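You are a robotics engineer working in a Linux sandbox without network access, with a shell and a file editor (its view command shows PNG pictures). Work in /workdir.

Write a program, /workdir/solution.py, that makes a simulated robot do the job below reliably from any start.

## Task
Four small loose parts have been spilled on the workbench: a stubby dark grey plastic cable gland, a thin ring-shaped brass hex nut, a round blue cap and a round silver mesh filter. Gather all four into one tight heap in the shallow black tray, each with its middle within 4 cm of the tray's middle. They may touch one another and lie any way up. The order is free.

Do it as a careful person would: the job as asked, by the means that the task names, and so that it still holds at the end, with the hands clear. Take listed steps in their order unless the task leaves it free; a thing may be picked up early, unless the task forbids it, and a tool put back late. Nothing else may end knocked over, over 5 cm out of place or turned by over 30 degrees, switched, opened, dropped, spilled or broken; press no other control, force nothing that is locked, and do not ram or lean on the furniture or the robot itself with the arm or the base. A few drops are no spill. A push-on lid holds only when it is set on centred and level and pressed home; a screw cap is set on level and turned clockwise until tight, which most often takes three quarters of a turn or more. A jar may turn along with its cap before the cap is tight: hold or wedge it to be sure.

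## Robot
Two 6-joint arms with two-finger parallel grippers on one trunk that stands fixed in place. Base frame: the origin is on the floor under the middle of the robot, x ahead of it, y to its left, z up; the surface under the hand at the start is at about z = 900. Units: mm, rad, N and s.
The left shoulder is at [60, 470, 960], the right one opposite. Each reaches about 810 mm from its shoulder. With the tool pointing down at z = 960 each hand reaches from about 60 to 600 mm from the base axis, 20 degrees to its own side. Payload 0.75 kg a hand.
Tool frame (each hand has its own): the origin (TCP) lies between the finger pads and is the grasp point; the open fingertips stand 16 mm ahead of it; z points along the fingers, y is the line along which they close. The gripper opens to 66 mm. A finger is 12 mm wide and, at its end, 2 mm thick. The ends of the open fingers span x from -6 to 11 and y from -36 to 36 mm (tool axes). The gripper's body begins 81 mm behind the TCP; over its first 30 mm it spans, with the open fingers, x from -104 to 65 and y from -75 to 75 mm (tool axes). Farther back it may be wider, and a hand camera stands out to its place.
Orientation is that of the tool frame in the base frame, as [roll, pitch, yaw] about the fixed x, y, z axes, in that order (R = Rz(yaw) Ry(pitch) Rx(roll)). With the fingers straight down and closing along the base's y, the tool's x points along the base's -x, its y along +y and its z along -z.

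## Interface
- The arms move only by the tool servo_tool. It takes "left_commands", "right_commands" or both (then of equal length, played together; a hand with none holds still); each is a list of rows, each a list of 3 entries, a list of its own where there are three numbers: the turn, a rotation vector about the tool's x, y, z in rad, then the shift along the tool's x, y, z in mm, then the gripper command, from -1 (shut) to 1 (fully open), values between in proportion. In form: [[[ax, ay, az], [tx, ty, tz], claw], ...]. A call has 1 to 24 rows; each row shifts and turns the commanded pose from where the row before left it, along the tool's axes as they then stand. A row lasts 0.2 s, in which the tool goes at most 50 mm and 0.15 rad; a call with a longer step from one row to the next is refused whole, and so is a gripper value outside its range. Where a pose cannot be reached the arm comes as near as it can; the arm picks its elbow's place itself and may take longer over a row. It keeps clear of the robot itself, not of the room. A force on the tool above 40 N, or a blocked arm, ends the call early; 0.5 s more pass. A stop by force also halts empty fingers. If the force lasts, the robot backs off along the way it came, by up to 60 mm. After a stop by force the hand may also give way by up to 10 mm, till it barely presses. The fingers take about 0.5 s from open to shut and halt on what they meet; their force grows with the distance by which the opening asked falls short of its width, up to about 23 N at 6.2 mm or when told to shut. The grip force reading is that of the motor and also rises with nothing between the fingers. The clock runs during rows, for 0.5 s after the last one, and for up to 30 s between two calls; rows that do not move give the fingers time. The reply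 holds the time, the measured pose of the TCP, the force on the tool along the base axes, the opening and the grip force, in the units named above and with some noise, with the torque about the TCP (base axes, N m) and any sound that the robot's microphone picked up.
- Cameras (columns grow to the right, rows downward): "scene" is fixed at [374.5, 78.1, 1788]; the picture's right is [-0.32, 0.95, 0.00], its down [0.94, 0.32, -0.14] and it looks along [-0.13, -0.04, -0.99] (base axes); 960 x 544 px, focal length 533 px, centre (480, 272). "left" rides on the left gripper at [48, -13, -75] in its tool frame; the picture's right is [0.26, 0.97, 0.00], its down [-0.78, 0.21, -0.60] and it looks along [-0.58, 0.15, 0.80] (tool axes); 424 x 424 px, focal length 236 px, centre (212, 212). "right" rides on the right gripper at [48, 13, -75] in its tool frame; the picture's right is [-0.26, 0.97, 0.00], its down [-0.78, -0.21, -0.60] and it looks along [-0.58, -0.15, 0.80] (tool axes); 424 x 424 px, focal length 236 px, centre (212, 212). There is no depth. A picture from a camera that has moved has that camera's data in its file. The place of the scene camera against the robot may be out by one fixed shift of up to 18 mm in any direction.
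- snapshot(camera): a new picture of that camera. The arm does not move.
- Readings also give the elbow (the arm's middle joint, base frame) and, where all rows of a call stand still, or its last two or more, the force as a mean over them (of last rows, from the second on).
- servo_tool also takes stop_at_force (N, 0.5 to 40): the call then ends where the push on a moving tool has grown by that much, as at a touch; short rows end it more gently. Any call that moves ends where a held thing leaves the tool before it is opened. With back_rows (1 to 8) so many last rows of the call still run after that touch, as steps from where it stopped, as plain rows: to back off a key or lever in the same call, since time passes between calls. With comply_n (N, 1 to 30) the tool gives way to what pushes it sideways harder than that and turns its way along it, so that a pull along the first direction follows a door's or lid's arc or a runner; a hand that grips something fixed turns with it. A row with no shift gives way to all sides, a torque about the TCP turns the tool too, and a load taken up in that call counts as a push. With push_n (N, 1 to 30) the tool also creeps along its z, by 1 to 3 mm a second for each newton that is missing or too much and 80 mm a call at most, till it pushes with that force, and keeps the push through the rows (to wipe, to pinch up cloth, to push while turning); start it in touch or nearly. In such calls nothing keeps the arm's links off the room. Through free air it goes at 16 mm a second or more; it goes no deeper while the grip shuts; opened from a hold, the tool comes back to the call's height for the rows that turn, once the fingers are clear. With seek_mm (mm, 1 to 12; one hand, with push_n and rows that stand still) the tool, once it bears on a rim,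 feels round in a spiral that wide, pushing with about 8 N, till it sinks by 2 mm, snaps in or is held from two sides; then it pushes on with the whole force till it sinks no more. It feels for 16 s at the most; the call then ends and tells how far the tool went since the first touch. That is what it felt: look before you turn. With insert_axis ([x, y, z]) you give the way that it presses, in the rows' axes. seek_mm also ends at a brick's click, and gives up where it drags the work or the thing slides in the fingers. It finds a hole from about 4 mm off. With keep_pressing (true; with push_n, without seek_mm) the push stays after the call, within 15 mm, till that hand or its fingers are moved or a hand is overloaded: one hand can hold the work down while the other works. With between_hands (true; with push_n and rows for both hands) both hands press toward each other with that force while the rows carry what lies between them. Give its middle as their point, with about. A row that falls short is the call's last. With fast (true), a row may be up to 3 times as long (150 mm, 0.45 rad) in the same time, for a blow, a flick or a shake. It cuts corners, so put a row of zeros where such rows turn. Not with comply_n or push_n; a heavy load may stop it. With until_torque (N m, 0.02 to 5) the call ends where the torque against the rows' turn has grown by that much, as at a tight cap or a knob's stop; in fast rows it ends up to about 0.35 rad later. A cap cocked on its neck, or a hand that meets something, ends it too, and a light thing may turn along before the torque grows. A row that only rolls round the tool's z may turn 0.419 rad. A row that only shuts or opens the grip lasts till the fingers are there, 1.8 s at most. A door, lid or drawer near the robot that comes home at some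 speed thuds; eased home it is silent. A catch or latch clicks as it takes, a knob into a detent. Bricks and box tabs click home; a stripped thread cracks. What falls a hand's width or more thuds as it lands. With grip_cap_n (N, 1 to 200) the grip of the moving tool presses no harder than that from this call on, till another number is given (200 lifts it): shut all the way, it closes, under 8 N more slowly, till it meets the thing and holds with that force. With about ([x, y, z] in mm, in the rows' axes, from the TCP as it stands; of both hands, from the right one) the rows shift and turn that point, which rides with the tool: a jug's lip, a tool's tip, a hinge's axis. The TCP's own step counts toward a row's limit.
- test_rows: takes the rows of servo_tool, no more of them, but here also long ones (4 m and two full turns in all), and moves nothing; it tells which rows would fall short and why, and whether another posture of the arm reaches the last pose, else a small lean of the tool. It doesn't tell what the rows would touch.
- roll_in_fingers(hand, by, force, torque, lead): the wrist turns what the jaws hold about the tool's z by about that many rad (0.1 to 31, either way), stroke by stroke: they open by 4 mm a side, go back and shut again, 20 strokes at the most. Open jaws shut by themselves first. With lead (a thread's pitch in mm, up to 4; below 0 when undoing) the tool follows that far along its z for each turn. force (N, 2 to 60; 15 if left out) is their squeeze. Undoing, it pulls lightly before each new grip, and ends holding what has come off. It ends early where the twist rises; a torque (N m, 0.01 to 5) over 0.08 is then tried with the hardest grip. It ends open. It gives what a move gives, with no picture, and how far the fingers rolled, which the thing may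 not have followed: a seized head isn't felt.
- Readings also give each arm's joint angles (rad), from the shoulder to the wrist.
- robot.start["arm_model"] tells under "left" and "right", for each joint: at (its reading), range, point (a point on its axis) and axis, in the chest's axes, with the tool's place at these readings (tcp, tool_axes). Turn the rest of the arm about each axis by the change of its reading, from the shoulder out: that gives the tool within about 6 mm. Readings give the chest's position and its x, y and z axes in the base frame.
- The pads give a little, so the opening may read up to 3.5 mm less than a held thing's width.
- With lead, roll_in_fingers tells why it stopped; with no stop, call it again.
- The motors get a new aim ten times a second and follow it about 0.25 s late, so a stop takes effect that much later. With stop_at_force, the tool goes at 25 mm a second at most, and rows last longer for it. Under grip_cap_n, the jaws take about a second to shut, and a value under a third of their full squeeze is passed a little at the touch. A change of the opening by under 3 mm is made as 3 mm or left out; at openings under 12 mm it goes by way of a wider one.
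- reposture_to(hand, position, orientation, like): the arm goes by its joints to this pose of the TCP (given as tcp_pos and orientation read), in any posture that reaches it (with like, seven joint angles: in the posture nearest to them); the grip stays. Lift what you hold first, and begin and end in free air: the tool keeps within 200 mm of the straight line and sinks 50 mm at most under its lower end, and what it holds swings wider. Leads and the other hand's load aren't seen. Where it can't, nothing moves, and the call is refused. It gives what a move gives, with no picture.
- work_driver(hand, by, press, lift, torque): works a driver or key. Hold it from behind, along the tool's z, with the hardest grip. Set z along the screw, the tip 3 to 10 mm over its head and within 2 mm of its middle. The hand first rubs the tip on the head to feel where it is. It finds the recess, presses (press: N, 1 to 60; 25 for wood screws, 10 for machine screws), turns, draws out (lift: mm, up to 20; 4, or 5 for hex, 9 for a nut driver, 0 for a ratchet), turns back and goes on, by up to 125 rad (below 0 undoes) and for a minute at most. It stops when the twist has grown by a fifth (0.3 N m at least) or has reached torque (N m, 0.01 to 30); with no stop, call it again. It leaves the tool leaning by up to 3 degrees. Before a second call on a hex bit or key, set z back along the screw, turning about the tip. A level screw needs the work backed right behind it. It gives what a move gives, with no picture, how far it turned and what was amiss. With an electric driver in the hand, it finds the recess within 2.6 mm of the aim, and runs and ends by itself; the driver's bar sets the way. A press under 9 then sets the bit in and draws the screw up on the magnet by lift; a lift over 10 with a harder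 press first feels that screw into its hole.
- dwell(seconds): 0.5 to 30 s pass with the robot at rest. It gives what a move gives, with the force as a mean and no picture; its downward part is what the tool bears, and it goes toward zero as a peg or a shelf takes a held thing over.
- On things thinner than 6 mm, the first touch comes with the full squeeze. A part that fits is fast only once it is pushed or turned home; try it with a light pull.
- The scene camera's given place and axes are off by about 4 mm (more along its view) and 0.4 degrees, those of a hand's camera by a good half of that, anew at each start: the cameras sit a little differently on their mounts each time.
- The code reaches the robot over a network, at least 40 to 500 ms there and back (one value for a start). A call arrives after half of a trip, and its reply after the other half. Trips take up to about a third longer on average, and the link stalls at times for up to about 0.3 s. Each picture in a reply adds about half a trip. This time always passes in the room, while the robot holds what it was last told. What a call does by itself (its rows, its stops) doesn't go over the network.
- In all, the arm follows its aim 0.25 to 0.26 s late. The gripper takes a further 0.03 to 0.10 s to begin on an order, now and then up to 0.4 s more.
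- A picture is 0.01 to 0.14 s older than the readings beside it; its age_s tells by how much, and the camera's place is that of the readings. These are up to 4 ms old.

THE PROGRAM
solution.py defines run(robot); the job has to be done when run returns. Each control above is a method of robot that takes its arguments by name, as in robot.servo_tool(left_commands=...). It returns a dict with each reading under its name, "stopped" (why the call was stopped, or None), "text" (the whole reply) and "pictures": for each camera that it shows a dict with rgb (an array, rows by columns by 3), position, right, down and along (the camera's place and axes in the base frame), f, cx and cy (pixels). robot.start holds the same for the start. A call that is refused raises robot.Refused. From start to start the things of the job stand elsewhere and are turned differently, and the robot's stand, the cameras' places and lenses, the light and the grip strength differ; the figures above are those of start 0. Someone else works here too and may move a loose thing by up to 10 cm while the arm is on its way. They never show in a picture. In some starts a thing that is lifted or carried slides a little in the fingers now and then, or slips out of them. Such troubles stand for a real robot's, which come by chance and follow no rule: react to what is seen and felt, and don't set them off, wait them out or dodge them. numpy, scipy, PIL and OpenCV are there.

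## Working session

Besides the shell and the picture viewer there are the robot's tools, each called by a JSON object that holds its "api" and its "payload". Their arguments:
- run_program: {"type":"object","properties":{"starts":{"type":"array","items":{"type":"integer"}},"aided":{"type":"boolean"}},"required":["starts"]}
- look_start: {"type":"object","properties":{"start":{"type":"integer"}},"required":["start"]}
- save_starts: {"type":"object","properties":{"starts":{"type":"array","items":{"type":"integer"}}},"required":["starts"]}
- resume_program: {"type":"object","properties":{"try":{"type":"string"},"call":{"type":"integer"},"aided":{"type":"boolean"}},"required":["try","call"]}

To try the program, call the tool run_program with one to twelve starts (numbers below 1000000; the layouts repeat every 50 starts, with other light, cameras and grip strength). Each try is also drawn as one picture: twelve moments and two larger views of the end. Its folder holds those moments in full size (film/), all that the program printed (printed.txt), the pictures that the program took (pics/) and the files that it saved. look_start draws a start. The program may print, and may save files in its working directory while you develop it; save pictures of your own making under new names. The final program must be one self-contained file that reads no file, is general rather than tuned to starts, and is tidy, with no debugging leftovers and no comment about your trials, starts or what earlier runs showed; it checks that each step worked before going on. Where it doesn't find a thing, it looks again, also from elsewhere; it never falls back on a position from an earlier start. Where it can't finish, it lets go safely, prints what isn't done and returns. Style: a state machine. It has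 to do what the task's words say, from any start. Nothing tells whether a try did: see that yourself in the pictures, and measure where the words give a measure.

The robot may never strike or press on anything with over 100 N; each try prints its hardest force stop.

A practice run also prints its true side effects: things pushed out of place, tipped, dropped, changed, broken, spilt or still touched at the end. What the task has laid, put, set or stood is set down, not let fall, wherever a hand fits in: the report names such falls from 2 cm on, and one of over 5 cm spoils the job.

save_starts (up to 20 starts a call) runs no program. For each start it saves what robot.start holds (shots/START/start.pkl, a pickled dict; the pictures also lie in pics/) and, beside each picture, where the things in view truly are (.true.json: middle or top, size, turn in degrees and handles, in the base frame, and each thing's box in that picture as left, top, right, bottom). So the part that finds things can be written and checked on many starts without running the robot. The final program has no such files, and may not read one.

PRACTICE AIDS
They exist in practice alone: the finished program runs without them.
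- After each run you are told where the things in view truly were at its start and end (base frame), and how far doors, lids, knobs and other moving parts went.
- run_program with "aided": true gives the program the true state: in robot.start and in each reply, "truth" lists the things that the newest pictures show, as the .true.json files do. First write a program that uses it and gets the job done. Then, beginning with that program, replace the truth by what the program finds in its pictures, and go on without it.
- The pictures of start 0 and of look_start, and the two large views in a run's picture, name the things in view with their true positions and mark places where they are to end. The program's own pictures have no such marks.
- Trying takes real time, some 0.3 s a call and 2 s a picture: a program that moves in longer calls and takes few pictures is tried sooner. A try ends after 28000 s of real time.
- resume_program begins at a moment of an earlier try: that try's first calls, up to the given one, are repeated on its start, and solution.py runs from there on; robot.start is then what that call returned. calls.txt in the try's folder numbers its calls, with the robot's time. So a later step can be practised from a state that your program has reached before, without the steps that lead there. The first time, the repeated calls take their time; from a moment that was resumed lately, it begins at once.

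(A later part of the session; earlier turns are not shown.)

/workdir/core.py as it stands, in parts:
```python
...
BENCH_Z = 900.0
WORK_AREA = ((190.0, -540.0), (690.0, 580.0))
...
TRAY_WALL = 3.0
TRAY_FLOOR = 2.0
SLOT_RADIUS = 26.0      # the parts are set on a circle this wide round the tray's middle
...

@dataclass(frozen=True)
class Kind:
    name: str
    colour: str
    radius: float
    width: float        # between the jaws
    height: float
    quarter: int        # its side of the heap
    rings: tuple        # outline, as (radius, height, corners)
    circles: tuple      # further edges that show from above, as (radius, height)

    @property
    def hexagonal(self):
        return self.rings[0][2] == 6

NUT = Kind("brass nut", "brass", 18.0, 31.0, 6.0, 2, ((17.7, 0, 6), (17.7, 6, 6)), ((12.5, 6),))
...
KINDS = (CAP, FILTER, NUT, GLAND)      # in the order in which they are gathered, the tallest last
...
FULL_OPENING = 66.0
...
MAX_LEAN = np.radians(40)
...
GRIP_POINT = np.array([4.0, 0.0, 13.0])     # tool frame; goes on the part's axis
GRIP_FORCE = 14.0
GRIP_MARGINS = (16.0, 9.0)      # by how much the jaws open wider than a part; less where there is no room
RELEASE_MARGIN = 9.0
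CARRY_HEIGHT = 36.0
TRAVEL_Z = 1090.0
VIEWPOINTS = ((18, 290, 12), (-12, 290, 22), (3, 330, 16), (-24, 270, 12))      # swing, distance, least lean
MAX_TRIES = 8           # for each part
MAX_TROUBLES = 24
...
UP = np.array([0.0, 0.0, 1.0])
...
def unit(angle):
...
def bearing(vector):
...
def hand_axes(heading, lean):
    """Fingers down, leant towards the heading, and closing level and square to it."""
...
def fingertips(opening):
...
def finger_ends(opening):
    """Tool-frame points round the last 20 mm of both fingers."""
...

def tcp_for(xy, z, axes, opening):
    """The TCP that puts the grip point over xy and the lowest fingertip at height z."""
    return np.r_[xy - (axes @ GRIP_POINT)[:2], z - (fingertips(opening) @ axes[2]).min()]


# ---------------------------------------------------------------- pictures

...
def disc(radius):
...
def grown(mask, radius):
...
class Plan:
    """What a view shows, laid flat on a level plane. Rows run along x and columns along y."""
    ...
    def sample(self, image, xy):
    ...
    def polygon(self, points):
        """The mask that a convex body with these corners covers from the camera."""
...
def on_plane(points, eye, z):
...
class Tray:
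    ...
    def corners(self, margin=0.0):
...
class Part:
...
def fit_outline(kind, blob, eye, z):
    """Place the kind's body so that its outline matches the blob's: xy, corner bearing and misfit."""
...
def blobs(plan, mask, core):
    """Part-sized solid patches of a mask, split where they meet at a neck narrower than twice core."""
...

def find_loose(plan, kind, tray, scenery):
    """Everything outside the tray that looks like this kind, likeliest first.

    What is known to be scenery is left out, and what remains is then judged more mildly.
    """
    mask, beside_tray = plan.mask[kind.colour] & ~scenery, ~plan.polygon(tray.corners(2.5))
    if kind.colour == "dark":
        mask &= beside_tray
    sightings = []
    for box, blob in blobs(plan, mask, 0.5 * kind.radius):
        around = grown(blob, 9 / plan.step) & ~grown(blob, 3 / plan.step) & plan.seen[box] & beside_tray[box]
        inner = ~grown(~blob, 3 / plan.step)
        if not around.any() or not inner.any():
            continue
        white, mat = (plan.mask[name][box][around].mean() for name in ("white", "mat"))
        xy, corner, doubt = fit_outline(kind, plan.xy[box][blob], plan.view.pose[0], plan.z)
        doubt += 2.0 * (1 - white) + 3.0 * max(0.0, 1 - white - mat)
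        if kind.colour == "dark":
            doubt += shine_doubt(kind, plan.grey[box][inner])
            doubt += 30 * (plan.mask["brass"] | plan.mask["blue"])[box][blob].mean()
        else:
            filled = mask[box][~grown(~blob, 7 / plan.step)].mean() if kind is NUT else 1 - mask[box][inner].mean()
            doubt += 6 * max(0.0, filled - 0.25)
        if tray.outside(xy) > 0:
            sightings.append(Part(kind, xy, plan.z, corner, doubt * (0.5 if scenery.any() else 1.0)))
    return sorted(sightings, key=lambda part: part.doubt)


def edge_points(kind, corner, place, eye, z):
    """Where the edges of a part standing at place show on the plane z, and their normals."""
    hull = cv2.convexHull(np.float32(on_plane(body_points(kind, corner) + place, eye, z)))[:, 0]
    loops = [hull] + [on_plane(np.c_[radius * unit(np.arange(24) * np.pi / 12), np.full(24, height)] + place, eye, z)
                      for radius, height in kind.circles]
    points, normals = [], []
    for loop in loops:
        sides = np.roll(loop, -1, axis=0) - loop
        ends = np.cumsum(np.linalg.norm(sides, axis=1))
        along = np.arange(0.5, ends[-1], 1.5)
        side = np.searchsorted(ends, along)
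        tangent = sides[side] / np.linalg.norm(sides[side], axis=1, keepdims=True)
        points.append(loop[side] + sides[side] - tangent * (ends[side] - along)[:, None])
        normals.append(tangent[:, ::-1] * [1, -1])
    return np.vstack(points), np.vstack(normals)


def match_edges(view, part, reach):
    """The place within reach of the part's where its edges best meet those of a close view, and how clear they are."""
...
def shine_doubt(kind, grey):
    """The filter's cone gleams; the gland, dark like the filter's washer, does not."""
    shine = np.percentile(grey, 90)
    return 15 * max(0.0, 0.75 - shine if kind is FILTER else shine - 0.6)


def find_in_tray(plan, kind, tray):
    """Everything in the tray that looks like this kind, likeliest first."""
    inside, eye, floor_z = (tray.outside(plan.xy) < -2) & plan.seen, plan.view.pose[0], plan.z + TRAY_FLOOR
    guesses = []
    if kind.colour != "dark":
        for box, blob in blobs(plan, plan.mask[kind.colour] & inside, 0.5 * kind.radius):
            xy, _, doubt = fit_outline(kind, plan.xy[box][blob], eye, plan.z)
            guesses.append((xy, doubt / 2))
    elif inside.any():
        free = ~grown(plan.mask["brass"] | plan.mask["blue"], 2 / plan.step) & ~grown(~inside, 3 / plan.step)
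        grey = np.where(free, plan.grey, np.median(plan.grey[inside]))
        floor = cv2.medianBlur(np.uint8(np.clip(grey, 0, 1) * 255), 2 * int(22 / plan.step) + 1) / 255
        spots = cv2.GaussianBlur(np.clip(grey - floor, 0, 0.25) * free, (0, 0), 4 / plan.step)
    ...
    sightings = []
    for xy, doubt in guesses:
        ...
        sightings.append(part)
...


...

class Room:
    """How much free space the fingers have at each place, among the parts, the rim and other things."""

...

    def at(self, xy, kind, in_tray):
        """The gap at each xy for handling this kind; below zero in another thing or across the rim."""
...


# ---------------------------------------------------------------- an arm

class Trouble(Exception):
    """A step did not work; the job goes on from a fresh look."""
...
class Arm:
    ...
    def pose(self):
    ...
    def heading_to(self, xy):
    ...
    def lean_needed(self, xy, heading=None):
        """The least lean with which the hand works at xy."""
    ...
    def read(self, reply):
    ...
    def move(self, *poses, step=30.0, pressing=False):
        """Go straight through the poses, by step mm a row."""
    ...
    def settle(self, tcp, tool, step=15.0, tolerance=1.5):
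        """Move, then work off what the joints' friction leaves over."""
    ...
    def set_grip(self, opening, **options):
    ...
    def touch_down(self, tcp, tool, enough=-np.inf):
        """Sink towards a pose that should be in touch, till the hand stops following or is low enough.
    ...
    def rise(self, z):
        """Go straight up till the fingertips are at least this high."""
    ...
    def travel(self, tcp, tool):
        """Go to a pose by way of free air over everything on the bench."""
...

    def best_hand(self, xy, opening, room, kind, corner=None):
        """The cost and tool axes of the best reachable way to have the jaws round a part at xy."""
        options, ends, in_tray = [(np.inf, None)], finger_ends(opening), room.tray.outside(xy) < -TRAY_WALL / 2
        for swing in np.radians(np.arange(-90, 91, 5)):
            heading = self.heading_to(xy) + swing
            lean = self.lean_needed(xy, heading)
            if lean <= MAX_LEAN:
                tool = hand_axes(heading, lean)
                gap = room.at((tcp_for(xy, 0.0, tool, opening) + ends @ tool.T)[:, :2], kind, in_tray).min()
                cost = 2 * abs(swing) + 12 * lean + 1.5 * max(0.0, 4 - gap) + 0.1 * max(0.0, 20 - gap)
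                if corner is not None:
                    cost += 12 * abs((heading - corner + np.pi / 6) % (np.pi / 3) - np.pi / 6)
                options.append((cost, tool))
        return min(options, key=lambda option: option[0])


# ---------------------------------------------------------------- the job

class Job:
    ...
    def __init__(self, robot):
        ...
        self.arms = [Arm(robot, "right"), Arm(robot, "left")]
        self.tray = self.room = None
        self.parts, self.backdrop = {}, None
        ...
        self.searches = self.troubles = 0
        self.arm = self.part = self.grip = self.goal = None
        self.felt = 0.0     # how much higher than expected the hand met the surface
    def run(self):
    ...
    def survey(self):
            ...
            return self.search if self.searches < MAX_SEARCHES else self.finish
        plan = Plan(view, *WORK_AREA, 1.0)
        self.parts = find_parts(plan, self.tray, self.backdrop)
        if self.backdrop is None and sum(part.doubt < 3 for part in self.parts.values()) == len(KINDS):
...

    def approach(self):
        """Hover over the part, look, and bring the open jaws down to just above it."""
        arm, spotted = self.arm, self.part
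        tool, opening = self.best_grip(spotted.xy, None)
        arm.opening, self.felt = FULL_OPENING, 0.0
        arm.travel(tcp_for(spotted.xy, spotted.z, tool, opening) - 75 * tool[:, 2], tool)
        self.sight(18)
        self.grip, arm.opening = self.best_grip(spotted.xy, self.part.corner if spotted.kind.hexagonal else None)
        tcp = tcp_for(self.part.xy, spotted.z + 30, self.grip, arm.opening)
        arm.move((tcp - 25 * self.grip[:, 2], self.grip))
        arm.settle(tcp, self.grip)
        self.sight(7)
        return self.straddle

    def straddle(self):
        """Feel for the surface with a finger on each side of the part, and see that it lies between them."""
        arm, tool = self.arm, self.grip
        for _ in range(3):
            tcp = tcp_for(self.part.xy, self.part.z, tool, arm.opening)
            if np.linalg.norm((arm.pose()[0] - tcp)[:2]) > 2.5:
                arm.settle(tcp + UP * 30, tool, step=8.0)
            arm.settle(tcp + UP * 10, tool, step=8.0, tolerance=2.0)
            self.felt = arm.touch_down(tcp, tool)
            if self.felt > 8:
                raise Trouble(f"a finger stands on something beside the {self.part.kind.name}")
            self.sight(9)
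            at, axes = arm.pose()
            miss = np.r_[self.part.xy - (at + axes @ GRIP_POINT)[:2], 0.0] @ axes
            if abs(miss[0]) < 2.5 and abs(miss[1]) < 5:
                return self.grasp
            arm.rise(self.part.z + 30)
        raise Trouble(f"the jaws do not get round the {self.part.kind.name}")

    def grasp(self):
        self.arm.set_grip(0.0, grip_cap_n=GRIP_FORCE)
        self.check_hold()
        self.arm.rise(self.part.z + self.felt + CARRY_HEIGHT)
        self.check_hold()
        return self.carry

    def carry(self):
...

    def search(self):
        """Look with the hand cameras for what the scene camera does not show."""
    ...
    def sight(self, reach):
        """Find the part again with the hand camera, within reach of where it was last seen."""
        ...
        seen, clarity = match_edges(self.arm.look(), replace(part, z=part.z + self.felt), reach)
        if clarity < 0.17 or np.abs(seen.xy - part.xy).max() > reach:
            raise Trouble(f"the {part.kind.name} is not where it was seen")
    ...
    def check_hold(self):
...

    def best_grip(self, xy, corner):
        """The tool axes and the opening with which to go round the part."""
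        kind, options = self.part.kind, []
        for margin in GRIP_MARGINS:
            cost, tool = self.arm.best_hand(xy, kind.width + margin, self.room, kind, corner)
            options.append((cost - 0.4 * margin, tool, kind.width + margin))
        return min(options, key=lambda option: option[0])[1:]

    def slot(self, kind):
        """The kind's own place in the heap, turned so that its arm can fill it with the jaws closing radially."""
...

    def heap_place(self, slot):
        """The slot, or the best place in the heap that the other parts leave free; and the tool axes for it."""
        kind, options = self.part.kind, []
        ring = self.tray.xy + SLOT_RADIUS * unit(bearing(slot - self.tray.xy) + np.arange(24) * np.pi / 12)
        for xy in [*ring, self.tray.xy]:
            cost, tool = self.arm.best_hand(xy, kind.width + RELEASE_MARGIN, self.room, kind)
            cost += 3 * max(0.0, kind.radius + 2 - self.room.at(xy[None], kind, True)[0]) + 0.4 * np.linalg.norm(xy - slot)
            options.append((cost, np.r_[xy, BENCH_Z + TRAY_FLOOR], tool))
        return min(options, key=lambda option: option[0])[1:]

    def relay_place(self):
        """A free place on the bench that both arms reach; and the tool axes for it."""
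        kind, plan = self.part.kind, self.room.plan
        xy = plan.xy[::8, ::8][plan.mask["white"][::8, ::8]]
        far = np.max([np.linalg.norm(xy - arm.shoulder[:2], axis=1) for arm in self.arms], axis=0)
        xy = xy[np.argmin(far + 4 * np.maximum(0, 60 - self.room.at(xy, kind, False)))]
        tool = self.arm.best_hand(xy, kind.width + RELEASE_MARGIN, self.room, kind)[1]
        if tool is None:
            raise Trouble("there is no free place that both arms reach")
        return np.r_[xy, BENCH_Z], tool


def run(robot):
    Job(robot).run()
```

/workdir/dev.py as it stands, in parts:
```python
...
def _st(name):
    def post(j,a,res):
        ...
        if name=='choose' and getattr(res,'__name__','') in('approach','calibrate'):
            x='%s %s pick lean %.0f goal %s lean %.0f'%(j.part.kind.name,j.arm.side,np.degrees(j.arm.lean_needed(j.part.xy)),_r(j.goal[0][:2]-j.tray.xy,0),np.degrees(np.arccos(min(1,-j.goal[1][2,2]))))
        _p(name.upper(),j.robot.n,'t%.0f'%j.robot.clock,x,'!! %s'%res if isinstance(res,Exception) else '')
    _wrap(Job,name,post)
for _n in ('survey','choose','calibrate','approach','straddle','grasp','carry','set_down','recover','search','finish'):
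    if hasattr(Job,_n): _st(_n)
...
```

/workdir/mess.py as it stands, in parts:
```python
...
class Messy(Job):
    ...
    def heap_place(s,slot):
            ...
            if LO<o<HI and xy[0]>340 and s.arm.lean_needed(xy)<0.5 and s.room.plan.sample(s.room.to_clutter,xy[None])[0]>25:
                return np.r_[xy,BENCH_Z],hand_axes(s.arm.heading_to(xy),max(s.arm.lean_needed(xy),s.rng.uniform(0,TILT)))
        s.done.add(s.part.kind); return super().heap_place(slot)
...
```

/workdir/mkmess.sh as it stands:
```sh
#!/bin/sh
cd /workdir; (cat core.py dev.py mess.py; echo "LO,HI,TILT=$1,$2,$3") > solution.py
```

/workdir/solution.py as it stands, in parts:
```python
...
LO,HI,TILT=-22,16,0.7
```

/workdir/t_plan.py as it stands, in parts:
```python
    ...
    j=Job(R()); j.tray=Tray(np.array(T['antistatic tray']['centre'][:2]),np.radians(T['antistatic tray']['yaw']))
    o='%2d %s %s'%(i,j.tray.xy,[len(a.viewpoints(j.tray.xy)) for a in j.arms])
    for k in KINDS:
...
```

```bash
cd /workdir && python3 - <<'E'
s=open('core.py').read()
def rep(a,b):
    global s
    assert s.count(a)==1,(s.count(a),a)
    s=s.replace(a,b)
def between(a,b): return s[s.index(a):s.index(b)]

rep(between("def find_loose(","def edge_points("),"")
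rep(between("def find_in_tray(","class Room:"),'''def find_by_outline(plan, kind, tray, scenery):
    """Patches of the kind's colour and shape. Where the scenery is known, what remains is judged more mildly."""
    mask, off_tray = plan.mask[kind.colour] & ~scenery, ~plan.polygon(tray.corners(2.5))
    if kind.colour == "dark":
        mask &= off_tray
    for box, blob in blobs(plan, mask, 0.5 * kind.radius):
        around = grown(blob, 9 / plan.step) & ~grown(blob, 3 / plan.step) & plan.seen[box]
        inner = ~grown(~blob, 3 / plan.step)
        if not around.any() or not inner.any():
            continue
        plain, mat = ((ground[box][around]).mean() for ground in (plan.mask["white"] | ~off_tray, plan.mask["mat"]))
        xy, corner, doubt = fit_outline(kind, plan.xy[box][blob], plan.view.pose[0], plan.z)
        doubt += 2.0 * (1 - plain) + 3.0 * max(0.0, 1 - plain - mat)
        if kind.colour == "dark":
            doubt += shine_doubt(kind, plan.grey[box][inner])
            doubt += 30 * (plan.mask["brass"] | plan.mask["blue"])[box][blob].mean()
        else:
            filled = mask[box][~grown(~blob, 7 / plan.step)].mean() if kind is NUT else 1 - mask[box][inner].mean()
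            doubt += 6 * max(0.0, filled - 0.25)
        in_tray = tray.outside(xy) < 0
        part = Part(kind, xy, plan.z + TRAY_FLOOR * in_tray, corner, doubt / (2 if in_tray or scenery.any() else 1))
        yield match_edges(plan.view, part, 5)[0] if in_tray else part


def find_by_contrast(plan, kind, tray, change):
    """Colourless spots that are lighter than the tray's floor or, off the tray, unlike what was there before."""
    plain = ~grown(plan.mask["brass"] | plan.mask["blue"], 2 / plan.step) & plan.seen
    inside, outside = plain & (tray.outside(plan.xy) < -5), plain & ~plan.polygon(tray.corners(4))
    grey = np.where(inside, plan.grey, np.median(plan.grey[inside]) if inside.any() else 0)
    floor = cv2.medianBlur(np.uint8(np.clip(grey, 0, 1) * 255), 2 * int(22 / plan.step) + 1) / 255
    contrast = np.clip((grey - floor) * inside + (change - 0.15) * outside, 0, 0.25)
    spots = cv2.GaussianBlur(contrast, (0, 0), 4 / plan.step)
    peaks = (spots > 0.04) & (spots == cv2.dilate(spots, disc(12 / plan.step)))
    for xy, strength in sorted(zip(plan.xy[peaks], spots[peaks]), key=lambda spot: -spot[1])[:6]:
        in_tray = tray.outside(xy) < 0
        z = plan.z + TRAY_FLOOR * in_tray
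        doubt = shine_doubt(kind, plan.grey[(np.linalg.norm(plan.xy - xy, axis=2) < 7) & (inside | outside)])
        doubt += (0.5 if in_tray else 2.5) + 60 * max(0.0, 0.09 - strength)
        guess = on_plane(np.r_[xy, plan.z], plan.view.pose[0], z + 0.7 * kind.height)
        part, clarity = match_edges(plan.view, Part(kind, guess, z, 0.0, doubt), 6)
        yield replace(part, doubt=doubt + 15 * max(0.0, 0.22 - clarity))


def find_parts(plan, tray, backdrop=None):
    """The likeliest reading of a plan in which no two kinds claim the same thing."""
    change, scenery = np.zeros(plan.seen.shape), np.zeros_like(plan.seen)
    if backdrop is not None:
        change = np.abs(cv2.blur(plan.colour, (3, 3)) - backdrop).max(axis=2)
        scenery = change < 0.1
    options = []
    for kind in KINDS:
        sightings = list(find_by_outline(plan, kind, tray, scenery))
        if kind.colour == "dark":
            sightings += find_by_contrast(plan, kind, tray, change)
        options.append(sorted(sightings, key=lambda part: part.doubt)[:4] + [None])

    def doubt(choice):
        found = [part for part in choice if part]
        clash = any(np.linalg.norm(a.xy - b.xy) < 11 and a.kind.colour == b.kind.colour
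                    for a, b in combinations(found, 2))
        return sum(part.doubt if part else 4.5 for part in choice) + 100 * clash
    return {part.kind: part for part in min(product(*options), key=doubt) if part}


def backdrop_of(plan, tray, parts):
    """The plan's colours as they would be without the tray and the parts."""
    backdrop = cv2.blur(plan.colour, (3, 3))
    backdrop[tray.outside(plan.xy) < 4] = 0.9
    for part in parts.values():
        beyond = np.linalg.norm(plan.xy - part.xy, axis=2) - part.kind.radius
        backdrop[beyond < 9] = np.median(backdrop[(beyond > 9) & (beyond < 14)], axis=0)
    return backdrop


''')
rep('''    shine = np.percentile(grey, 90)
    return 15 * max''','''    shine = np.percentile(grey, 90)
    return 12 * max''')
open('core.py','w').write(s)
E
python3 t_seq.py '00[6789]*' | cut -c1-420; sed -i 's/find_loose(\([a-z]*\),\([a-zA-Z]*\),\([a-z]*\))/find_by_outline(\1,\2,\3,np.zeros_like(\1.seen))/' t_scene.py; cat t_scene.py
```

```text
006_start0 5 
006_start1 14 
007_start11 6 
007_start17 5 
007_start2 5 
007_start3 5 
007_start4 7 4:filter e6 d0.7 o290; 33:filter e6 d0.3 o289
007_start5 5 
007_start6 15 
007_start7 5 
008_start19 5 
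008_start21 5 
008_start25 5 
008_start26 5 
008_start27 12 
008_start4 6 4:filter e6 d0.7 o290; 36:filter e6 d0.3 o291
008_start5 6 
008_start6 5 
009_start10 14 75:filter e2 d3.4 o28; 95:filter e2 d3.4 o28; 111:MISS mesh filter o26 z905; 129:MISS mesh filter o24 z905; 148:MISS mesh filter o24 z905; 240:filter e2 d3.0 o18; 277:filter e2 d3.0 o18; 313:filter e2 d3.0 o18; 349:filter e2 d3.0 o18
009_start12 11 4:gland e6 d1.1 o133; 31:gland e6 d0.6 o133; 53:filter e8 d1.2 o-17; 53:gland e6 d0.6 o133; 78:filter e7 d1.2 o-17; 78:gland e6 d0.6 o133; 101:filter e7 d1.3 o-17; 209:filter e4 d2.8 o-32
009_start13 17 
009_start77 17 
009_start8 17 104:gland e3 d2.7 o22; 130:gland e3 d2.7 o22; 158:gland e3 d2.7 o22; 187:gland e3 d2.6 o25; 201:gland e3 d2.6 o25; 221:gland e3 d2.5 o26; 239:gland e3 d2.5 o27
009_start9 10 77:filter e9 d1.5 o-18; 134:filter e8 d1.7 o-18; 244:gland e6 d1.6 o-47
import pickle,json,time,sys
from core import *
N={'brass nut':'brass back nut','blue cap':'thread cap','mesh filter':'mesh filter','cable gland':'cable gland'}
for i in range(30):
    s=pickle.load(open(f'shots/{i}/start.pkl','rb'))
    T={x['name']:x for x in json.load(open(f'shots/{i}/pics/000_scene.true.json'))['things'] if 'centre' in x}
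    t0=time.time(); v=View(s['pictures']['scene']); tr=find_tray(v)
    off=tr.xy-T['antistatic tray']['centre'][:2] if tr else np.zeros(2)
    o='%2d tray %s %s'%(i,off.round(1),tr and round((np.degrees(tr.yaw)-T['antistatic tray']['yaw']+90)%180-90,1))
    pl=Plan(v,*WORK_AREA,1.0)
    for k in KINDS:
        S=find_loose(pl,k,tr or Tray(np.zeros(2),0))
        o+=' | '+' '.join('%.0f,%.0f:%.1f'%(*(p.xy-off-T[N[k.name]]['centre'][:2]),p.doubt) for p in S[:2])
    print(o,'%.1fs'%(time.time()-t0))
```

```bash
cd /workdir && python3 - <<'E'
import glob,re,numpy as np
D=[]
for f in sorted(glob.glob('runs/00[89]*/dev.txt')):
    P=None;cur=None
    for l in open(f):
        if l.startswith('SURVEY') and 'tray [' in l:
            t=np.array(eval(re.search(r'tray (\[.*?\])',l).group(1)))
            P={k:t+eval(v) for k,v in re.findall(r'(cap|filter|nut|gland)(\[.*?\])',l)}
        if l.startswith('CHOOSE'):
            m=re.search(r'(cap|filter|nut|gland) (\w+) pick lean (\d+)',l); cur=m and m.groups(); c=0
        if l.startswith('  sight') and cur:
            c+=1
            if c==3:
                xy=np.array(eval(re.search(r'(\[.*?\])',l).group(1))); D.append((*(xy-P[cur[0]]),np.linalg.norm(P[cur[0]]-t),int(cur[2])))
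D=np.array(D); n=np.linalg.norm(D[:,:2],axis=1)
for name,m in(('near',D[:,2]<115),('far',D[:,2]>=115)): print(name,m.sum(),np.percentile(n[m],[25,50,75,90,100]).round(1),D[m,:2].mean(0).round(1))
E
```

```text
near 25 [ 2.4  4.5  5.2  7.7 19.1] [0.6 0.9]
far 63 [ 1.9  3.6  4.5  5.7 12.3] [-1.2 -0. ]
```

```bash
cd /workdir && python3 - <<'E'
s=open('core.py').read()
def rep(a,b):
    global s
    assert s.count(a)==1,(s.count(a),a)
    s=s.replace(a,b)
def between(a,b): return s[s.index(a):s.index(b)]

rep(between("def tcp_for(","# ---------------------------------------------------------------- pictures"),'''@dataclass
class Hand:
    """A way to hold the hand at a part."""
    tool: np.ndarray
    opening: float
    gap: float = np.inf     # between the fingers and the nearest other thing
    cost: float = 0.0

    def tcp(self, xy, z):
        """The TCP that puts the grip point over xy and the lowest fingertip at height z."""
        return np.r_[xy - (self.tool @ GRIP_POINT)[:2], z - (fingertips(self.opening) @ self.tool[2]).min()]


''')
rep(between("    def best_hand(","# ---------------------------------------------------------------- the job"),'''    def best_hand(self, xy, opening, room, kind, corner=None):
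        """The best reachable way to have the jaws round a part at xy, on two flats if it has corners."""
        options, ends = [], finger_ends(opening)
        for swing in np.radians(np.arange(-90, 91, 5)):
            heading = self.heading_to(xy) + swing
            lean = self.lean_needed(xy, heading)
            hand = Hand(hand_axes(heading, min(lean, MAX_LEAN)), opening)
            hand.gap = room.at((hand.tcp(xy, 0.0) + ends @ hand.tool.T)[:, :2], kind, xy).min()
            hand.cost = (2 * abs(swing) + 12 * lean + 100 * (lean > MAX_LEAN)
                         + 1.5 * max(0.0, 4 - hand.gap) + 0.1 * max(0.0, 20 - hand.gap))
            if corner is not None:
                hand.cost += 12 * abs((heading - corner + np.pi / 6) % (np.pi / 3) - np.pi / 6)
            options.append(hand)
        return min(options, key=lambda hand: hand.cost)


''')
rep(between("    def at(self, xy, kind, in_tray):","# ---------------------------------------------------------------- an arm"),'''    def to_rim(self, xy, home):
        """The gap from each xy to the rim; below zero on the other side of it from home."""
        beyond = self.tray.outside(xy)
        return -beyond - TRAY_WALL if self.tray.outside(home) < -TRAY_WALL / 2 else beyond

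    def at(self, xy, kind, home):
        """The gap at each xy for handling a part of this kind that lies at home."""
        gaps = [self.plan.sample(self.to_clutter, xy), self.to_rim(xy, home)]
        gaps += [np.linalg.norm(xy - part.xy, axis=-1) - part.kind.radius
                 for part in self.parts.values() if part.kind is not kind]
        return np.min(gaps, axis=0)


''')
rep(between("    def approach(self):","    def search(self):"),'''    def approach(self):
        """Hover over the part, look, and choose between gripping it and first making room round it."""
        arm, spotted, kind = self.arm, self.part, self.part.kind
        hand = self.best_grip(spotted.xy, None)
        arm.opening, self.felt = FULL_OPENING, 0.0
        arm.travel(hand.tcp(spotted.xy, spotted.z) - 75 * hand.tool[:, 2], hand.tool)
        self.sight(18)
        self.hand = self.best_grip(spotted.xy, self.part.corner if kind.hexagonal else None)
        gap = min(self.hand.gap, self.room.to_rim(spotted.xy, spotted.xy) - kind.width / 2 - 1)
        cramped = gap < 1 + 2 * self.failures[kind, arm]
        steady = np.linalg.norm(self.tray.xy - self.tray_home) < 25
        return self.nudge if cramped and steady and self.nudged is not kind else self.straddle

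    def nudge(self):
        """Draw a cramped part into the open with the tips of the shut fingers, set on it or in its hollow."""
        arm, kind, spotted = self.arm, self.part.kind, self.parts[self.part.kind]
        self.nudged, xy = kind, (spotted.xy + self.part.xy) / 2
        ways = unit(np.arange(24) * np.pi / 12)
        way = ways[np.argmax(sum(self.room.at(spotted.xy + ways * share * NUDGE, kind, spotted.xy)
                                 for share in (0.5, 1.0)))]
        hand = Hand(hand_axes(arm.heading_to(xy), max(arm.lean_needed(xy), arm.lean_needed(xy + way * NUDGE))), 0.0)
        arm.opening = 0.0
        tcp = hand.tcp(xy, spotted.z)
        arm.move((tcp + UP * 55, hand.tool))
        arm.settle(tcp + UP * 30, hand.tool, step=8.0)
        height = arm.touch_down(tcp + UP * 16, hand.tool, enough=-13.0) + 16
        height = height - 3 if height > 6 else max(height, 0.0) + 1.5
        arm.move((tcp + np.r_[way * NUDGE, height], hand.tool), step=5.0)
        return self.survey

    def straddle(self):
        """Feel for the surface with a finger on each side of the part, and see that it lies between them."""
        arm, hand, self.nudged = self.arm, self.hand, None
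        arm.opening = hand.opening
        arm.move((hand.tcp(self.part.xy, self.part.z + 30) - 25 * hand.tool[:, 2], hand.tool))
        arm.settle(hand.tcp(self.part.xy, self.part.z + 30), hand.tool)
        self.sight(7)
        for _ in range(3):
            tcp = hand.tcp(self.part.xy, self.part.z)
            if np.linalg.norm((arm.pose()[0] - tcp)[:2]) > 2.5:
                arm.settle(tcp + UP * 30, hand.tool, step=8.0)
            arm.settle(tcp + UP * 10, hand.tool, step=8.0, tolerance=2.0)
            self.felt = arm.touch_down(tcp, hand.tool)
            if self.felt > 8:
                if self.failures[self.part.kind, arm]:
                    return self.grasp
                raise Trouble(f"a finger stands on something beside the {self.part.kind.name}")
            self.sight(9)
            at, tool = arm.pose()
            miss = np.r_[self.part.xy - (at + tool @ GRIP_POINT)[:2], 0.0] @ tool
            if abs(miss[0]) < 2.5 and abs(miss[1]) < 5:
                return self.grasp
            arm.rise(self.part.z + 30)
        raise Trouble(f"the jaws do not get round the {self.part.kind.name}")

    def grasp(self):
        self.arm.set_grip(0.0, grip_cap_n=GRIP_FORCE)
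        self.check_hold()
        self.arm.rise(self.part.z + self.felt + CARRY_HEIGHT)
        self.check_hold()
        return self.carry

    def carry(self):
        place, hand = self.goal
        hand.opening = self.arm.width
        self.arm.settle(hand.tcp(place[:2], BENCH_Z + self.felt + CARRY_HEIGHT), hand.tool, step=20.0)
        self.check_hold()
        return self.set_down

    def set_down(self):
        arm, (place, hand) = self.arm, self.goal
        tcp = hand.tcp(place[:2], place[2] + self.felt)
        arm.settle(tcp + UP * 12, hand.tool, step=8.0, tolerance=2.0)
        arm.touch_down(tcp, hand.tool, enough=1.0)
        arm.set_grip(arm.width + RELEASE_MARGIN)
        return self.survey

''')
rep(between("    def best_grip(","    def slot("),'''    def best_grip(self, xy, corner):
        """How to go round the part: with the jaws well open, unless that leaves the fingers no room."""
        kind = self.part.kind
        return min((self.arm.best_hand(xy, kind.width + margin, self.room, kind, corner) for margin in GRIP_MARGINS),
                   key=lambda hand: hand.cost - 0.4 * hand.opening)

''')
rep(between("    def heap_place(","def run(robot):"),'''    def heap_place(self, slot):
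        """The slot, or the best place in the heap that the other parts leave free; and the hand for it."""
        kind, options = self.part.kind, []
        ring = self.tray.xy + SLOT_RADIUS * unit(bearing(slot - self.tray.xy) + np.arange(24) * np.pi / 12)
        for xy in [*ring, self.tray.xy]:
            hand = self.arm.best_hand(xy, kind.width + RELEASE_MARGIN, self.room, kind)
            overlap = max(0.0, kind.radius + 2 - self.room.at(xy[None], kind, xy)[0])
            hand.cost += 3 * overlap + 0.4 * np.linalg.norm(xy - slot)
            options.append((np.r_[xy, BENCH_Z + TRAY_FLOOR], hand))
        return min(options, key=lambda option: option[1].cost)

    def relay_place(self):
        """A free place on the bench that both arms reach; and the hand for it."""
        kind, plan = self.part.kind, self.room.plan
        places = plan.xy[::8, ::8][plan.mask["white"][::8, ::8]]
        far = np.max([np.linalg.norm(places - arm.shoulder[:2], axis=1) for arm in self.arms], axis=0)
        xy = places[np.argmin(far + 4 * np.maximum(0, 60 - self.room.at(places, kind, plan.low)))]
        if any(arm.lean_needed(xy) > MAX_LEAN for arm in self.arms):
            raise Trouble("there is no free place that both arms reach")
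        return np.r_[xy, BENCH_Z], self.arm.best_hand(xy, kind.width + RELEASE_MARGIN, self.room, kind)


''')
rep("self.tray = self.room = None","self.tray = self.tray_home = self.room = None")
rep("self.arm = self.part = self.grip = self.goal = None","self.arm = self.part = self.hand = self.goal = self.nudged = None")
rep('''        plan = Plan(view, *WORK_AREA, 1.0)
''','''        if self.tray_home is None:
            self.tray_home = self.tray.xy
        plan = Plan(view, *WORK_AREA, 1.0)
''')
rep("CARRY_HEIGHT = 36.0\n","CARRY_HEIGHT = 36.0\nNUDGE = 32.0\n")
rep("MAX_TRIES = 8 ","MAX_TRIES = 10")
rep("clarity < 0.17","clarity < 0.13")
open('core.py','w').write(s)
d=open('dev.py').read()
d=d.replace("j.goal[1][2,2]","j.goal[1].tool[2,2]").replace("'approach','straddle'","'approach','nudge','straddle'")
open('dev.py','w').write(d)
d=open('mess.py').read()
d=d.replace("hand_axes(s.arm.heading_to(xy),max(s.arm.lean_needed(xy),s.rng.uniform(0,TILT)))","Hand(hand_axes(s.arm.heading_to(xy),max(s.arm.lean_needed(xy),s.rng.uniform(0,TILT))),30)")
open('mess.py','w').write(d)
E
sed -i 's/len(a.viewpoints(j.tray.xy))/len(list(a.viewpoints(j.tray.xy)))/' t_plan.py; cat t_plan.py; ./mkmess.sh -22 16 0.7; python3 -m pyflakes core.py 2>/dev/null; grep MESS runs/009*/dev.txt; grep -n "^ *\(12[0-5]\|10[0-4]\|9[2-9]\)\b" runs/009_start77/calls.txt | cut -c1-100 | tail -7
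```

```text
import pickle,json
from core import *
N={'brass nut':'brass back nut','blue cap':'thread cap','mesh filter':'mesh filter','cable gland':'cable gland'}
for i in range(30):
    s=pickle.load(open(f'shots/{i}/start.pkl','rb'))
    T={x['name']:x for x in json.load(open(f'shots/{i}/pics/000_scene.true.json'))['things'] if 'centre' in x}
    class R: start=s; Refused=KeyError
    j=Job(R()); j.tray=Tray(np.array(T['antistatic tray']['centre'][:2]),np.radians(T['antistatic tray']['yaw']))
    o='%2d %s %s'%(i,j.tray.xy,[len(list(a.viewpoints(j.tray.xy))) for a in j.arms])
    for k in KINDS:
        if N[k.name] not in T: continue
        xy=np.array(T[N[k.name]]['centre'][:2]); slot=j.slot(k)
        able=[a for a in j.arms if a.lean_needed(xy)<=MAX_LEAN]
        a=min(able,key=lambda arm:2.5*arm.lean_needed(xy)+arm.lean_needed(slot)+(arm.lean_needed(slot)>MAX_LEAN))
        o+=' | %s %s %2.0f>%2.0f'%(k.name[-3:],a.side[0],np.degrees(a.lean_needed(xy)),np.degrees(a.lean_needed(slot)))
    print(o)
runs/009_start10/dev.txt:MESS DONE 92
runs/009_start12/dev.txt:MESS DONE 97
runs/009_start13/dev.txt:MESS DONE 96
runs/009_start77/dev.txt:MESS DONE 121
runs/009_start8/dev.txt:MESS DONE 100
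runs/009_start9/dev.txt:MESS DONE 95
104:104 188.3 s servo_tool
120:120 210.5 s servo_tool
121:121 211.8 s servo_tool
122:122 213.1 s servo_tool
123:123 218.6 s servo_tool
124:124 220.3 s servo_tool
125:125 220.5 s snapshot
```

{"api": "run_program", "payload": {"starts": [77,8,10,13,14,16], "aided": true}}

```text
start 77: the program ran to its end; ended at 440 s after 251 calls; force stops 0; side effects: none; picture: runs/010_start77/film.png
truly, at the start (base frame, mm): brass back nut middle [562.0, 283.0, 903.0], turned -163.0 degrees; antistatic tray top [389.0, 156.0, 902.0], turned -55.0 degrees; cable gland middle [410.0, 375.0, 910.0], turned 173.0 degrees; thread cap middle [468.0, -27.0, 905.0], turned 127.0 degrees; mesh filter middle [396.0, -140.0, 905.0], turned -35.0 degrees; antistatic tray middle [389.0, 156.0, 906.0], turned -55.0 degrees; flash button middle [627.0, -193.0, 943.0], slid to -0.0 (shut 0.0, open 2.0); board programmer middle [685.0, -150.0, 927.0], turned -90.0 degrees; programmer lid middle [700.0, -150.0, 959.0], turned to -0.0 degrees (shut 0.0, open 105.0)
truly, at the end (base frame, mm): brass back nut middle [383.0, 136.0, 905.0], turned 29.0 degrees; antistatic tray top [392.0, 155.0, 902.0], turned -55.0 degrees; cable gland middle [405.0, 171.0, 911.0], turned -130.0 degrees; thread cap middle [374.0, 169.0, 907.0], turned -62.0 degrees; mesh filter middle [413.0, 141.0, 908.0], turned 106.0 degrees; bench scale tare button middle [619.0, -635.0, 919.0], slid to -0.0 (shut 0.0, open 2.0); top stock drawer middle [549.0, -670.0, 779.0], slid to 0.0 (shut 0.0, open 475.0)
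truly, parts that move: flash button slides from 0 (shut) to 2 (open) mm: -0 at the start, -0 to -0 on the way, -0 at the end; programmer lid turns from 0 (shut) to 105 (open) degrees: -0 at the start, -0 to -0 on the way, -0 at the end; bench scale tare button slides from 0 (shut) to 2 (open) mm: -0 at the start, -0 to -0 on the way, -0 at the end; top stock drawer slides from 0 (shut) to 475 (open) mm: 0 at the start, 0 to 0 on the way, 0 at the end; hand pump plunger slides from 0 (shut) to 35 (open) mm: -0 at the start, -0 to -0 on the way, -0 at the end; red vent tap turns from 0 (shut) to 90 (open) degrees: 90 at the start, 90 to 90 on the way, 90 at the end; right double base unit door turns from 0 (shut) to 108 (open) degrees: 0 at the start, 0 to 0 on the way, 0 at the end; ribbed union nut turns from 0 (shut) to 360 (open) degrees: 0 at the start, 0 to 0 on the way, 0 at the end
Trouble: stopped in row 5 (left hand): the held thing left the tool; the commanded pose is now the measured one
All four parts are in the heap.

start 8: the program ran to its end; ended at 384 s after 226 calls; force stops 0; side effects: none; picture: runs/010_start8/film.png
truly, at the start (base frame, mm): brass back nut middle [524.0, 207.0, 903.0], turned 135.0 degrees; antistatic tray top [489.0, -17.0, 902.0], turned 108.0 degrees; cable gland middle [532.0, 146.0, 910.0], turned 159.0 degrees; thread cap middle [351.0, -20.0, 905.0], turned -106.0 degrees; mesh filter middle [434.0, -185.0, 905.0], turned 80.0 degrees; antistatic tray middle [489.0, -17.0, 906.0], turned 108.0 degrees; failed resin print middle [627.0, 914.0, 917.0], turned -65.0 degrees; flash button middle [627.0, -293.0, 943.0], slid to -0.0 (shut 0.0, open 2.0)
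truly, at the end (base frame, mm): brass back nut middle [506.0, -3.0, 905.0], turned 130.0 degrees; antistatic tray top [489.0, -19.0, 902.0], turned 107.0 degrees; cable gland middle [474.0, -47.0, 911.0], turned -12.0 degrees; thread cap middle [470.0, -12.0, 907.0], turned -149.0 degrees; mesh filter middle [505.0, -38.0, 907.0], turned 94.0 degrees; bench scale tare button middle [619.0, -735.0, 919.0], slid to -0.0 (shut 0.0, open 2.0); top stock drawer middle [549.0, -770.0, 779.0], slid to 0.0 (shut 0.0, open 475.0)
truly, parts that move: flash button slides from 0 (shut) to 2 (open) mm: -0 at the start, -0 to -0 on the way, -0 at the end; top stock drawer slides from 0 (shut) to 475 (open) mm: 0 at the start, 0 to 0 on the way, 0 at the end; programmer lid turns from 0 (shut) to 105 (open) degrees: -0 at the start, -0 to -0 on the way, -0 at the end; hand pump plunger slides from 0 (shut) to 35 (open) mm: -0 at the start, -0 to -0 on the way, -0 at the end; right double base unit door turns from 0 (shut) to 108 (open) degrees: 0 at the start, 0 to 0 on the way, 0 at the end; bench scale tare button slides from 0 (shut) to 2 (open) mm: -0 at the start, -0 to -0 on the way, -0 at the end
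Trouble: stopped in row 7 (right hand): the held thing left the tool; the commanded pose is now the measured one
All four parts are in the heap.

start 10: the program ran to its end; ended at 372 s after 217 calls; force stops 0; side effects: none; picture: runs/010_start10/film.png
truly, at the start (base frame, mm): brass back nut middle [401.0, 270.0, 903.0], turned 118.0 degrees; antistatic tray top [427.0, 71.0, 902.0], turned 84.0 degrees; cable gland middle [487.0, 218.0, 910.0], turned -102.0 degrees; thread cap middle [423.0, -105.0, 905.0], turned 65.0 degrees; mesh filter middle [345.0, -228.0, 905.0], turned -145.0 degrees; antistatic tray middle [427.0, 71.0, 906.0], turned 84.0 degrees; flash button middle [577.0, -243.0, 943.0], slid to -0.0 (shut 0.0, open 2.0); display lens middle [628.0, 162.0, 904.0], turned 145.0 degrees; programmer lid middle [649.0, -200.0, 959.0], turned to -0.0 degrees (shut 0.0, open 105.0); board programmer middle [635.0, -200.0, 927.0], turned -90.0 degrees
truly, at the end (base frame, mm): brass back nut middle [416.0, 47.0, 905.0], turned 94.0 degrees; antistatic tray top [432.0, 67.0, 902.0], turned 84.0 degrees; cable gland middle [441.0, 88.0, 911.0], turned 161.0 degrees; thread cap middle [411.0, 87.0, 907.0], turned -121.0 degrees; mesh filter middle [454.0, 64.0, 908.0], turned -101.0 degrees; bench scale tare button middle [569.0, -685.0, 919.0], slid to -0.0 (shut 0.0, open 2.0); top stock drawer middle [499.0, -720.0, 779.0], slid to 0.0 (shut 0.0, open 475.0); bench scale middle [655.0, -630.0, 909.0], turned -90.0 degrees; measuring jug middle [640.0, -900.0, 977.0], turned -90.0 degrees
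truly, parts that move: flash button slides from 0 (shut) to 2 (open) mm: -0 at the start, -0 to -0 on the way, -0 at the end; programmer lid turns from 0 (shut) to 105 (open) degrees: -0 at the start, -0 to -0 on the way, -0 at the end; hand pump plunger slides from 0 (shut) to 35 (open) mm: -0 at the start, -0 to -0 on the way, -0 at the end; right double base unit door turns from 0 (shut) to 108 (open) degrees: 0 at the start, 0 to 0 on the way, 0 at the end; red vent tap turns from 0 (shut) to 90 (open) degrees: 90 at the start, 90 to 90 on the way, 90 at the end; meter power button slides from 0 (shut) to 1 (open) mm: -0 at the start, -0 to -0 on the way, -0 at the end; blue rig tap lever turns from 0 (shut) to 90 (open) degrees: 0 at the start, 0 to 0 on the way, 0 at the end; grey union nut turns from 0 (shut) to 360 (open) degrees: -0 at the start, -0 to -0 on the way, -0 at the end
Trouble: stopped in row 3 (left hand): the held thing left the tool; the commanded pose is now the measured one
All four parts are in the heap.

start 13: the program ran to its end; ended at 622 s after 352 calls; force stops 0; side effects: none; picture: runs/010_start13/film.png
truly, at the start (base frame, mm): brass back nut middle [435.0, 312.0, 903.0], turned -7.0 degrees; antistatic tray top [450.0, 57.0, 902.0], turned -93.0 degrees; cable gland middle [353.0, 300.0, 910.0], turned -25.0 degrees; thread cap middle [310.0, 82.0, 905.0], turned 38.0 degrees; mesh filter middle [450.0, -211.0, 905.0], turned 77.0 degrees; antistatic tray middle [450.0, 57.0, 906.0], turned -93.0 degrees; display lens middle [628.0, 162.0, 904.0], turned 145.0 degrees; white probe lead middle [694.0, 286.0, 905.0]; flash button middle [577.0, -243.0, 943.0], slid to -0.0 (shut 0.0, open 2.0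); circuit board middle [721.0, 175.0, 906.0], turned 0.0 degrees; grey printed turbine body middle [731.0, 243.0, 921.0], turned 97.0 degrees; programmer lid middle [650.0, -200.0, 959.0], turned to -0.0 degrees (shut 0.0, open 105.0); board programmer middle [635.0, -200.0, 927.0], turned -90.0 degrees; brass check valve middle [705.0, 450.0, 925.0], turned 96.0 degrees
truly, at the end (base frame, mm): brass back nut middle [421.0, 53.0, 905.0], turned 41.0 degrees; antistatic tray top [438.0, 74.0, 902.0], turned -93.0 degrees; cable gland middle [460.0, 95.0, 911.0], turned 10.0 degrees; thread cap middle [415.0, 72.0, 912.0], turned 31.0 degrees; mesh filter middle [459.0, 63.0, 908.0], turned 155.0 degrees; bench scale tare button middle [569.0, -685.0, 919.0], slid to -0.0 (shut 0.0, open 2.0); top stock drawer middle [499.0, -720.0, 779.0], slid to 0.0 (shut 0.0, open 475.0); bench scale middle [655.0, -630.0, 909.0], turned -90.0 degrees; red vent tap middle [622.0, -442.0, 953.0], turned to 90.0 degrees (shut 0.0, open 90.0); measuring jug middle [640.0, -900.0, 977.0], turned -90.0 degrees
truly, parts that move: flash button slides from 0 (shut) to 2 (open) mm: -0 at the start, -0 to -0 on the way, -0 at the end; programmer lid turns from 0 (shut) to 105 (open) degrees: -0 at the start, -0 to -0 on the way, -0 at the end; bench scale tare button slides from 0 (shut) to 2 (open) mm: -0 at the start, -0 to -0 on the way, -0 at the end; blue rig tap lever turns from 0 (shut) to 90 (open) degrees: 0 at the start, 0 to 0 on the way, 0 at the end; hand pump plunger slides from 0 (shut) to 35 (open) mm: -0 at the start, -0 to -0 on the way, -0 at the end; red vent tap turns from 0 (shut) to 90 (open) degrees: 90 at the start, 90 to 90 on the way, 90 at the end; ribbed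 union nut turns from 0 (shut) to 360 (open) degrees: 0 at the start, 0 to 0 on the way, 0 at the end; top stock drawer slides from 0 (shut) to 475 (open) mm: 0 at the start, 0 to 0 on the way, 0 at the end
Trouble: the jaws do not get round the blue cap
Trouble: stopped in row 4 (left hand): the held thing left the tool; the commanded pose is now the measured one
All four parts are in the heap.

start 14: the program ran to its end; ended at 503 s after 317 calls; force stops 0; side effects: none; picture: runs/010_start14/film.png
truly, at the start (base frame, mm): brass back nut middle [405.0, 150.0, 903.0], turned -124.0 degrees; antistatic tray top [356.0, -36.0, 902.0], turned -11.0 degrees; cable gland middle [296.0, 214.0, 910.0], turned 38.0 degrees; thread cap middle [291.0, -195.0, 905.0], turned 79.0 degrees; mesh filter middle [347.0, -249.0, 905.0], turned -74.0 degrees; antistatic tray middle [356.0, -36.0, 906.0], turned -11.0 degrees; failed resin print middle [577.0, 864.0, 917.0], turned -65.0 degrees; flash button middle [577.0, -343.0, 943.0], slid to -0.0 (shut 0.0, open 2.0); programmer lid middle [649.0, -300.0, 959.0], turned to -0.0 degrees (shut 0.0, open 105.0); board programmer middle [635.0, -300.0, 927.0], turned -90.0 degrees; spacers drawer middle [618.0, 1000.0, 973.0], slid to 0.0 (shut 0.0, open 105.0); spare drawer middle [618.0, 1000.0, 919.0], slid to 0.0 (shut 0.0, open 105.0); display lens middle [628.0, 62.0, 904.0], turned 145.0 degrees; printed meter cover middle [665.0, 423.0, 928.0], turned 2.0 degrees
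truly, at the end (base frame, mm): brass back nut middle [349.0, -52.0, 905.0], turned -91.0 degrees; antistatic tray top [364.0, -38.0, 902.0], turned -9.0 degrees; cable gland middle [383.0, -15.0, 911.0], turned -125.0 degrees; thread cap middle [347.0, -19.0, 907.0], turned 136.0 degrees; mesh filter middle [383.0, -56.0, 907.0], turned -48.0 degrees; bench scale tare button middle [569.0, -785.0, 919.0], slid to -0.0 (shut 0.0, open 2.0); red vent tap middle [622.0, -542.0, 953.0], turned to 90.0 degrees (shut 0.0, open 90.0); top stock drawer middle [499.0, -820.0, 779.0], slid to 0.0 (shut 0.0, open 475.0); bench scale middle [655.0, -730.0, 909.0], turned -90.0 degrees; air proof tester middle [630.0, -500.0, 942.0], turned -90.0 degrees; brass port plug middle [666.0, -534.0, 960.0], turned -90.0 degrees
truly, parts that move: flash button slides from 0 (shut) to 2 (open) mm: -0 at the start, -0 to -0 on the way, -0 at the end; programmer lid turns from 0 (shut) to 105 (open) degrees: -0 at the start, -0 to -0 on the way, -0 at the end; spacers drawer slides from 0 (shut) to 105 (open) mm: 0 at the start, 0 to 0 on the way, 0 at the end; spare drawer slides from 0 (shut) to 105 (open) mm: 0 at the start, 0 to 0 on the way, 0 at the end; bench scale tare button slides from 0 (shut) to 2 (open) mm: -0 at the start, -0 to -0 on the way, -0 at the end; red vent tap turns from 0 (shut) to 90 (open) degrees: 90 at the start, 90 to 90 on the way, 90 at the end; right double base unit door turns from 0 (shut) to 108 (open) degrees: 0 at the start, 0 to 0 on the way, 0 at the end; hand pump plunger slides from 0 (shut) to 35 (open) mm: -0 at the start, -0 to -0 on the way, -0 at the end
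Trouble: the brass nut is not in the jaws
Trouble: a finger stands on something beside the cable gland
Trouble: the cable gland is not where it was seen
Trouble: stopped in row 2 (left hand): the held thing left the tool; the commanded pose is now the measured one
All four parts are in the heap.

start 16: the program ran to its end; ended at 357 s after 208 calls; force stops 0; side effects: none; picture: runs/010_start16/film.png
truly, at the start (base frame, mm): brass back nut middle [534.0, 285.0, 903.0], turned 101.0 degrees; antistatic tray top [442.0, 45.0, 902.0], turned -88.0 degrees; cable gland middle [357.0, 292.0, 910.0], turned 47.0 degrees; thread cap middle [410.0, -147.0, 905.0], turned 44.0 degrees; mesh filter middle [453.0, -227.0, 905.0], turned -149.0 degrees; antistatic tray middle [442.0, 45.0, 906.0], turned -88.0 degrees; display lens middle [678.0, 162.0, 904.0], turned 145.0 degrees; white probe lead middle [744.0, 286.0, 905.0]; probe lead plug middle [749.0, 214.0, 905.0], turned 176.0 degrees; flash button middle [627.0, -243.0, 943.0], slid to -0.0 (shut 0.0, open 2.0); grey printed turbine body middle [781.0, 242.0, 921.0], turned 97.0 degrees; circuit board middle [771.0, 175.0, 906.0], turned 0.0 degrees; brass check valve middle [755.0, 450.0, 925.0], turned 96.0 degrees; printed meter cover middle [715.0, 523.0, 928.0], turned 2.0 degrees
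truly, at the end (base frame, mm): brass back nut middle [429.0, 27.0, 905.0], turned 19.0 degrees; antistatic tray top [445.0, 43.0, 902.0], turned -88.0 degrees; cable gland middle [468.0, 62.0, 911.0], turned -41.0 degrees; thread cap middle [426.0, 62.0, 907.0], turned 40.0 degrees; mesh filter middle [464.0, 27.0, 907.0], turned -162.0 degrees; bench scale tare button middle [619.0, -685.0, 919.0], slid to -0.0 (shut 0.0, open 2.0); top stock drawer middle [549.0, -720.0, 779.0], slid to 0.0 (shut 0.0, open 475.0)
truly, parts that move: flash button slides from 0 (shut) to 2 (open) mm: -0 at the start, -0 to -0 on the way, -0 at the end; top stock drawer slides from 0 (shut) to 475 (open) mm: 0 at the start, 0 to 0 on the way, 0 at the end; programmer lid turns from 0 (shut) to 105 (open) degrees: -0 at the start, -0 to -0 on the way, -0 at the end; hand pump plunger slides from 0 (shut) to 35 (open) mm: -0 at the start, -0 to -0 on the way, -0 at the end; right double base unit door turns from 0 (shut) to 108 (open) degrees: 0 at the start, 0 to 0 on the way, 0 at the end; meter power button slides from 0 (shut) to 1 (open) mm: -0 at the start, -0 to -0 on the way, -0 at the end; left double base unit door turns from 0 (shut) to 108 (open) degrees: 0 at the start, 0 to 0 on the way, 0 at the end; bench scale tare button slides from 0 (shut) to 2 (open) mm: -0 at the start, -0 to -0 on the way, -0 at the end
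All four parts are in the heap.
```

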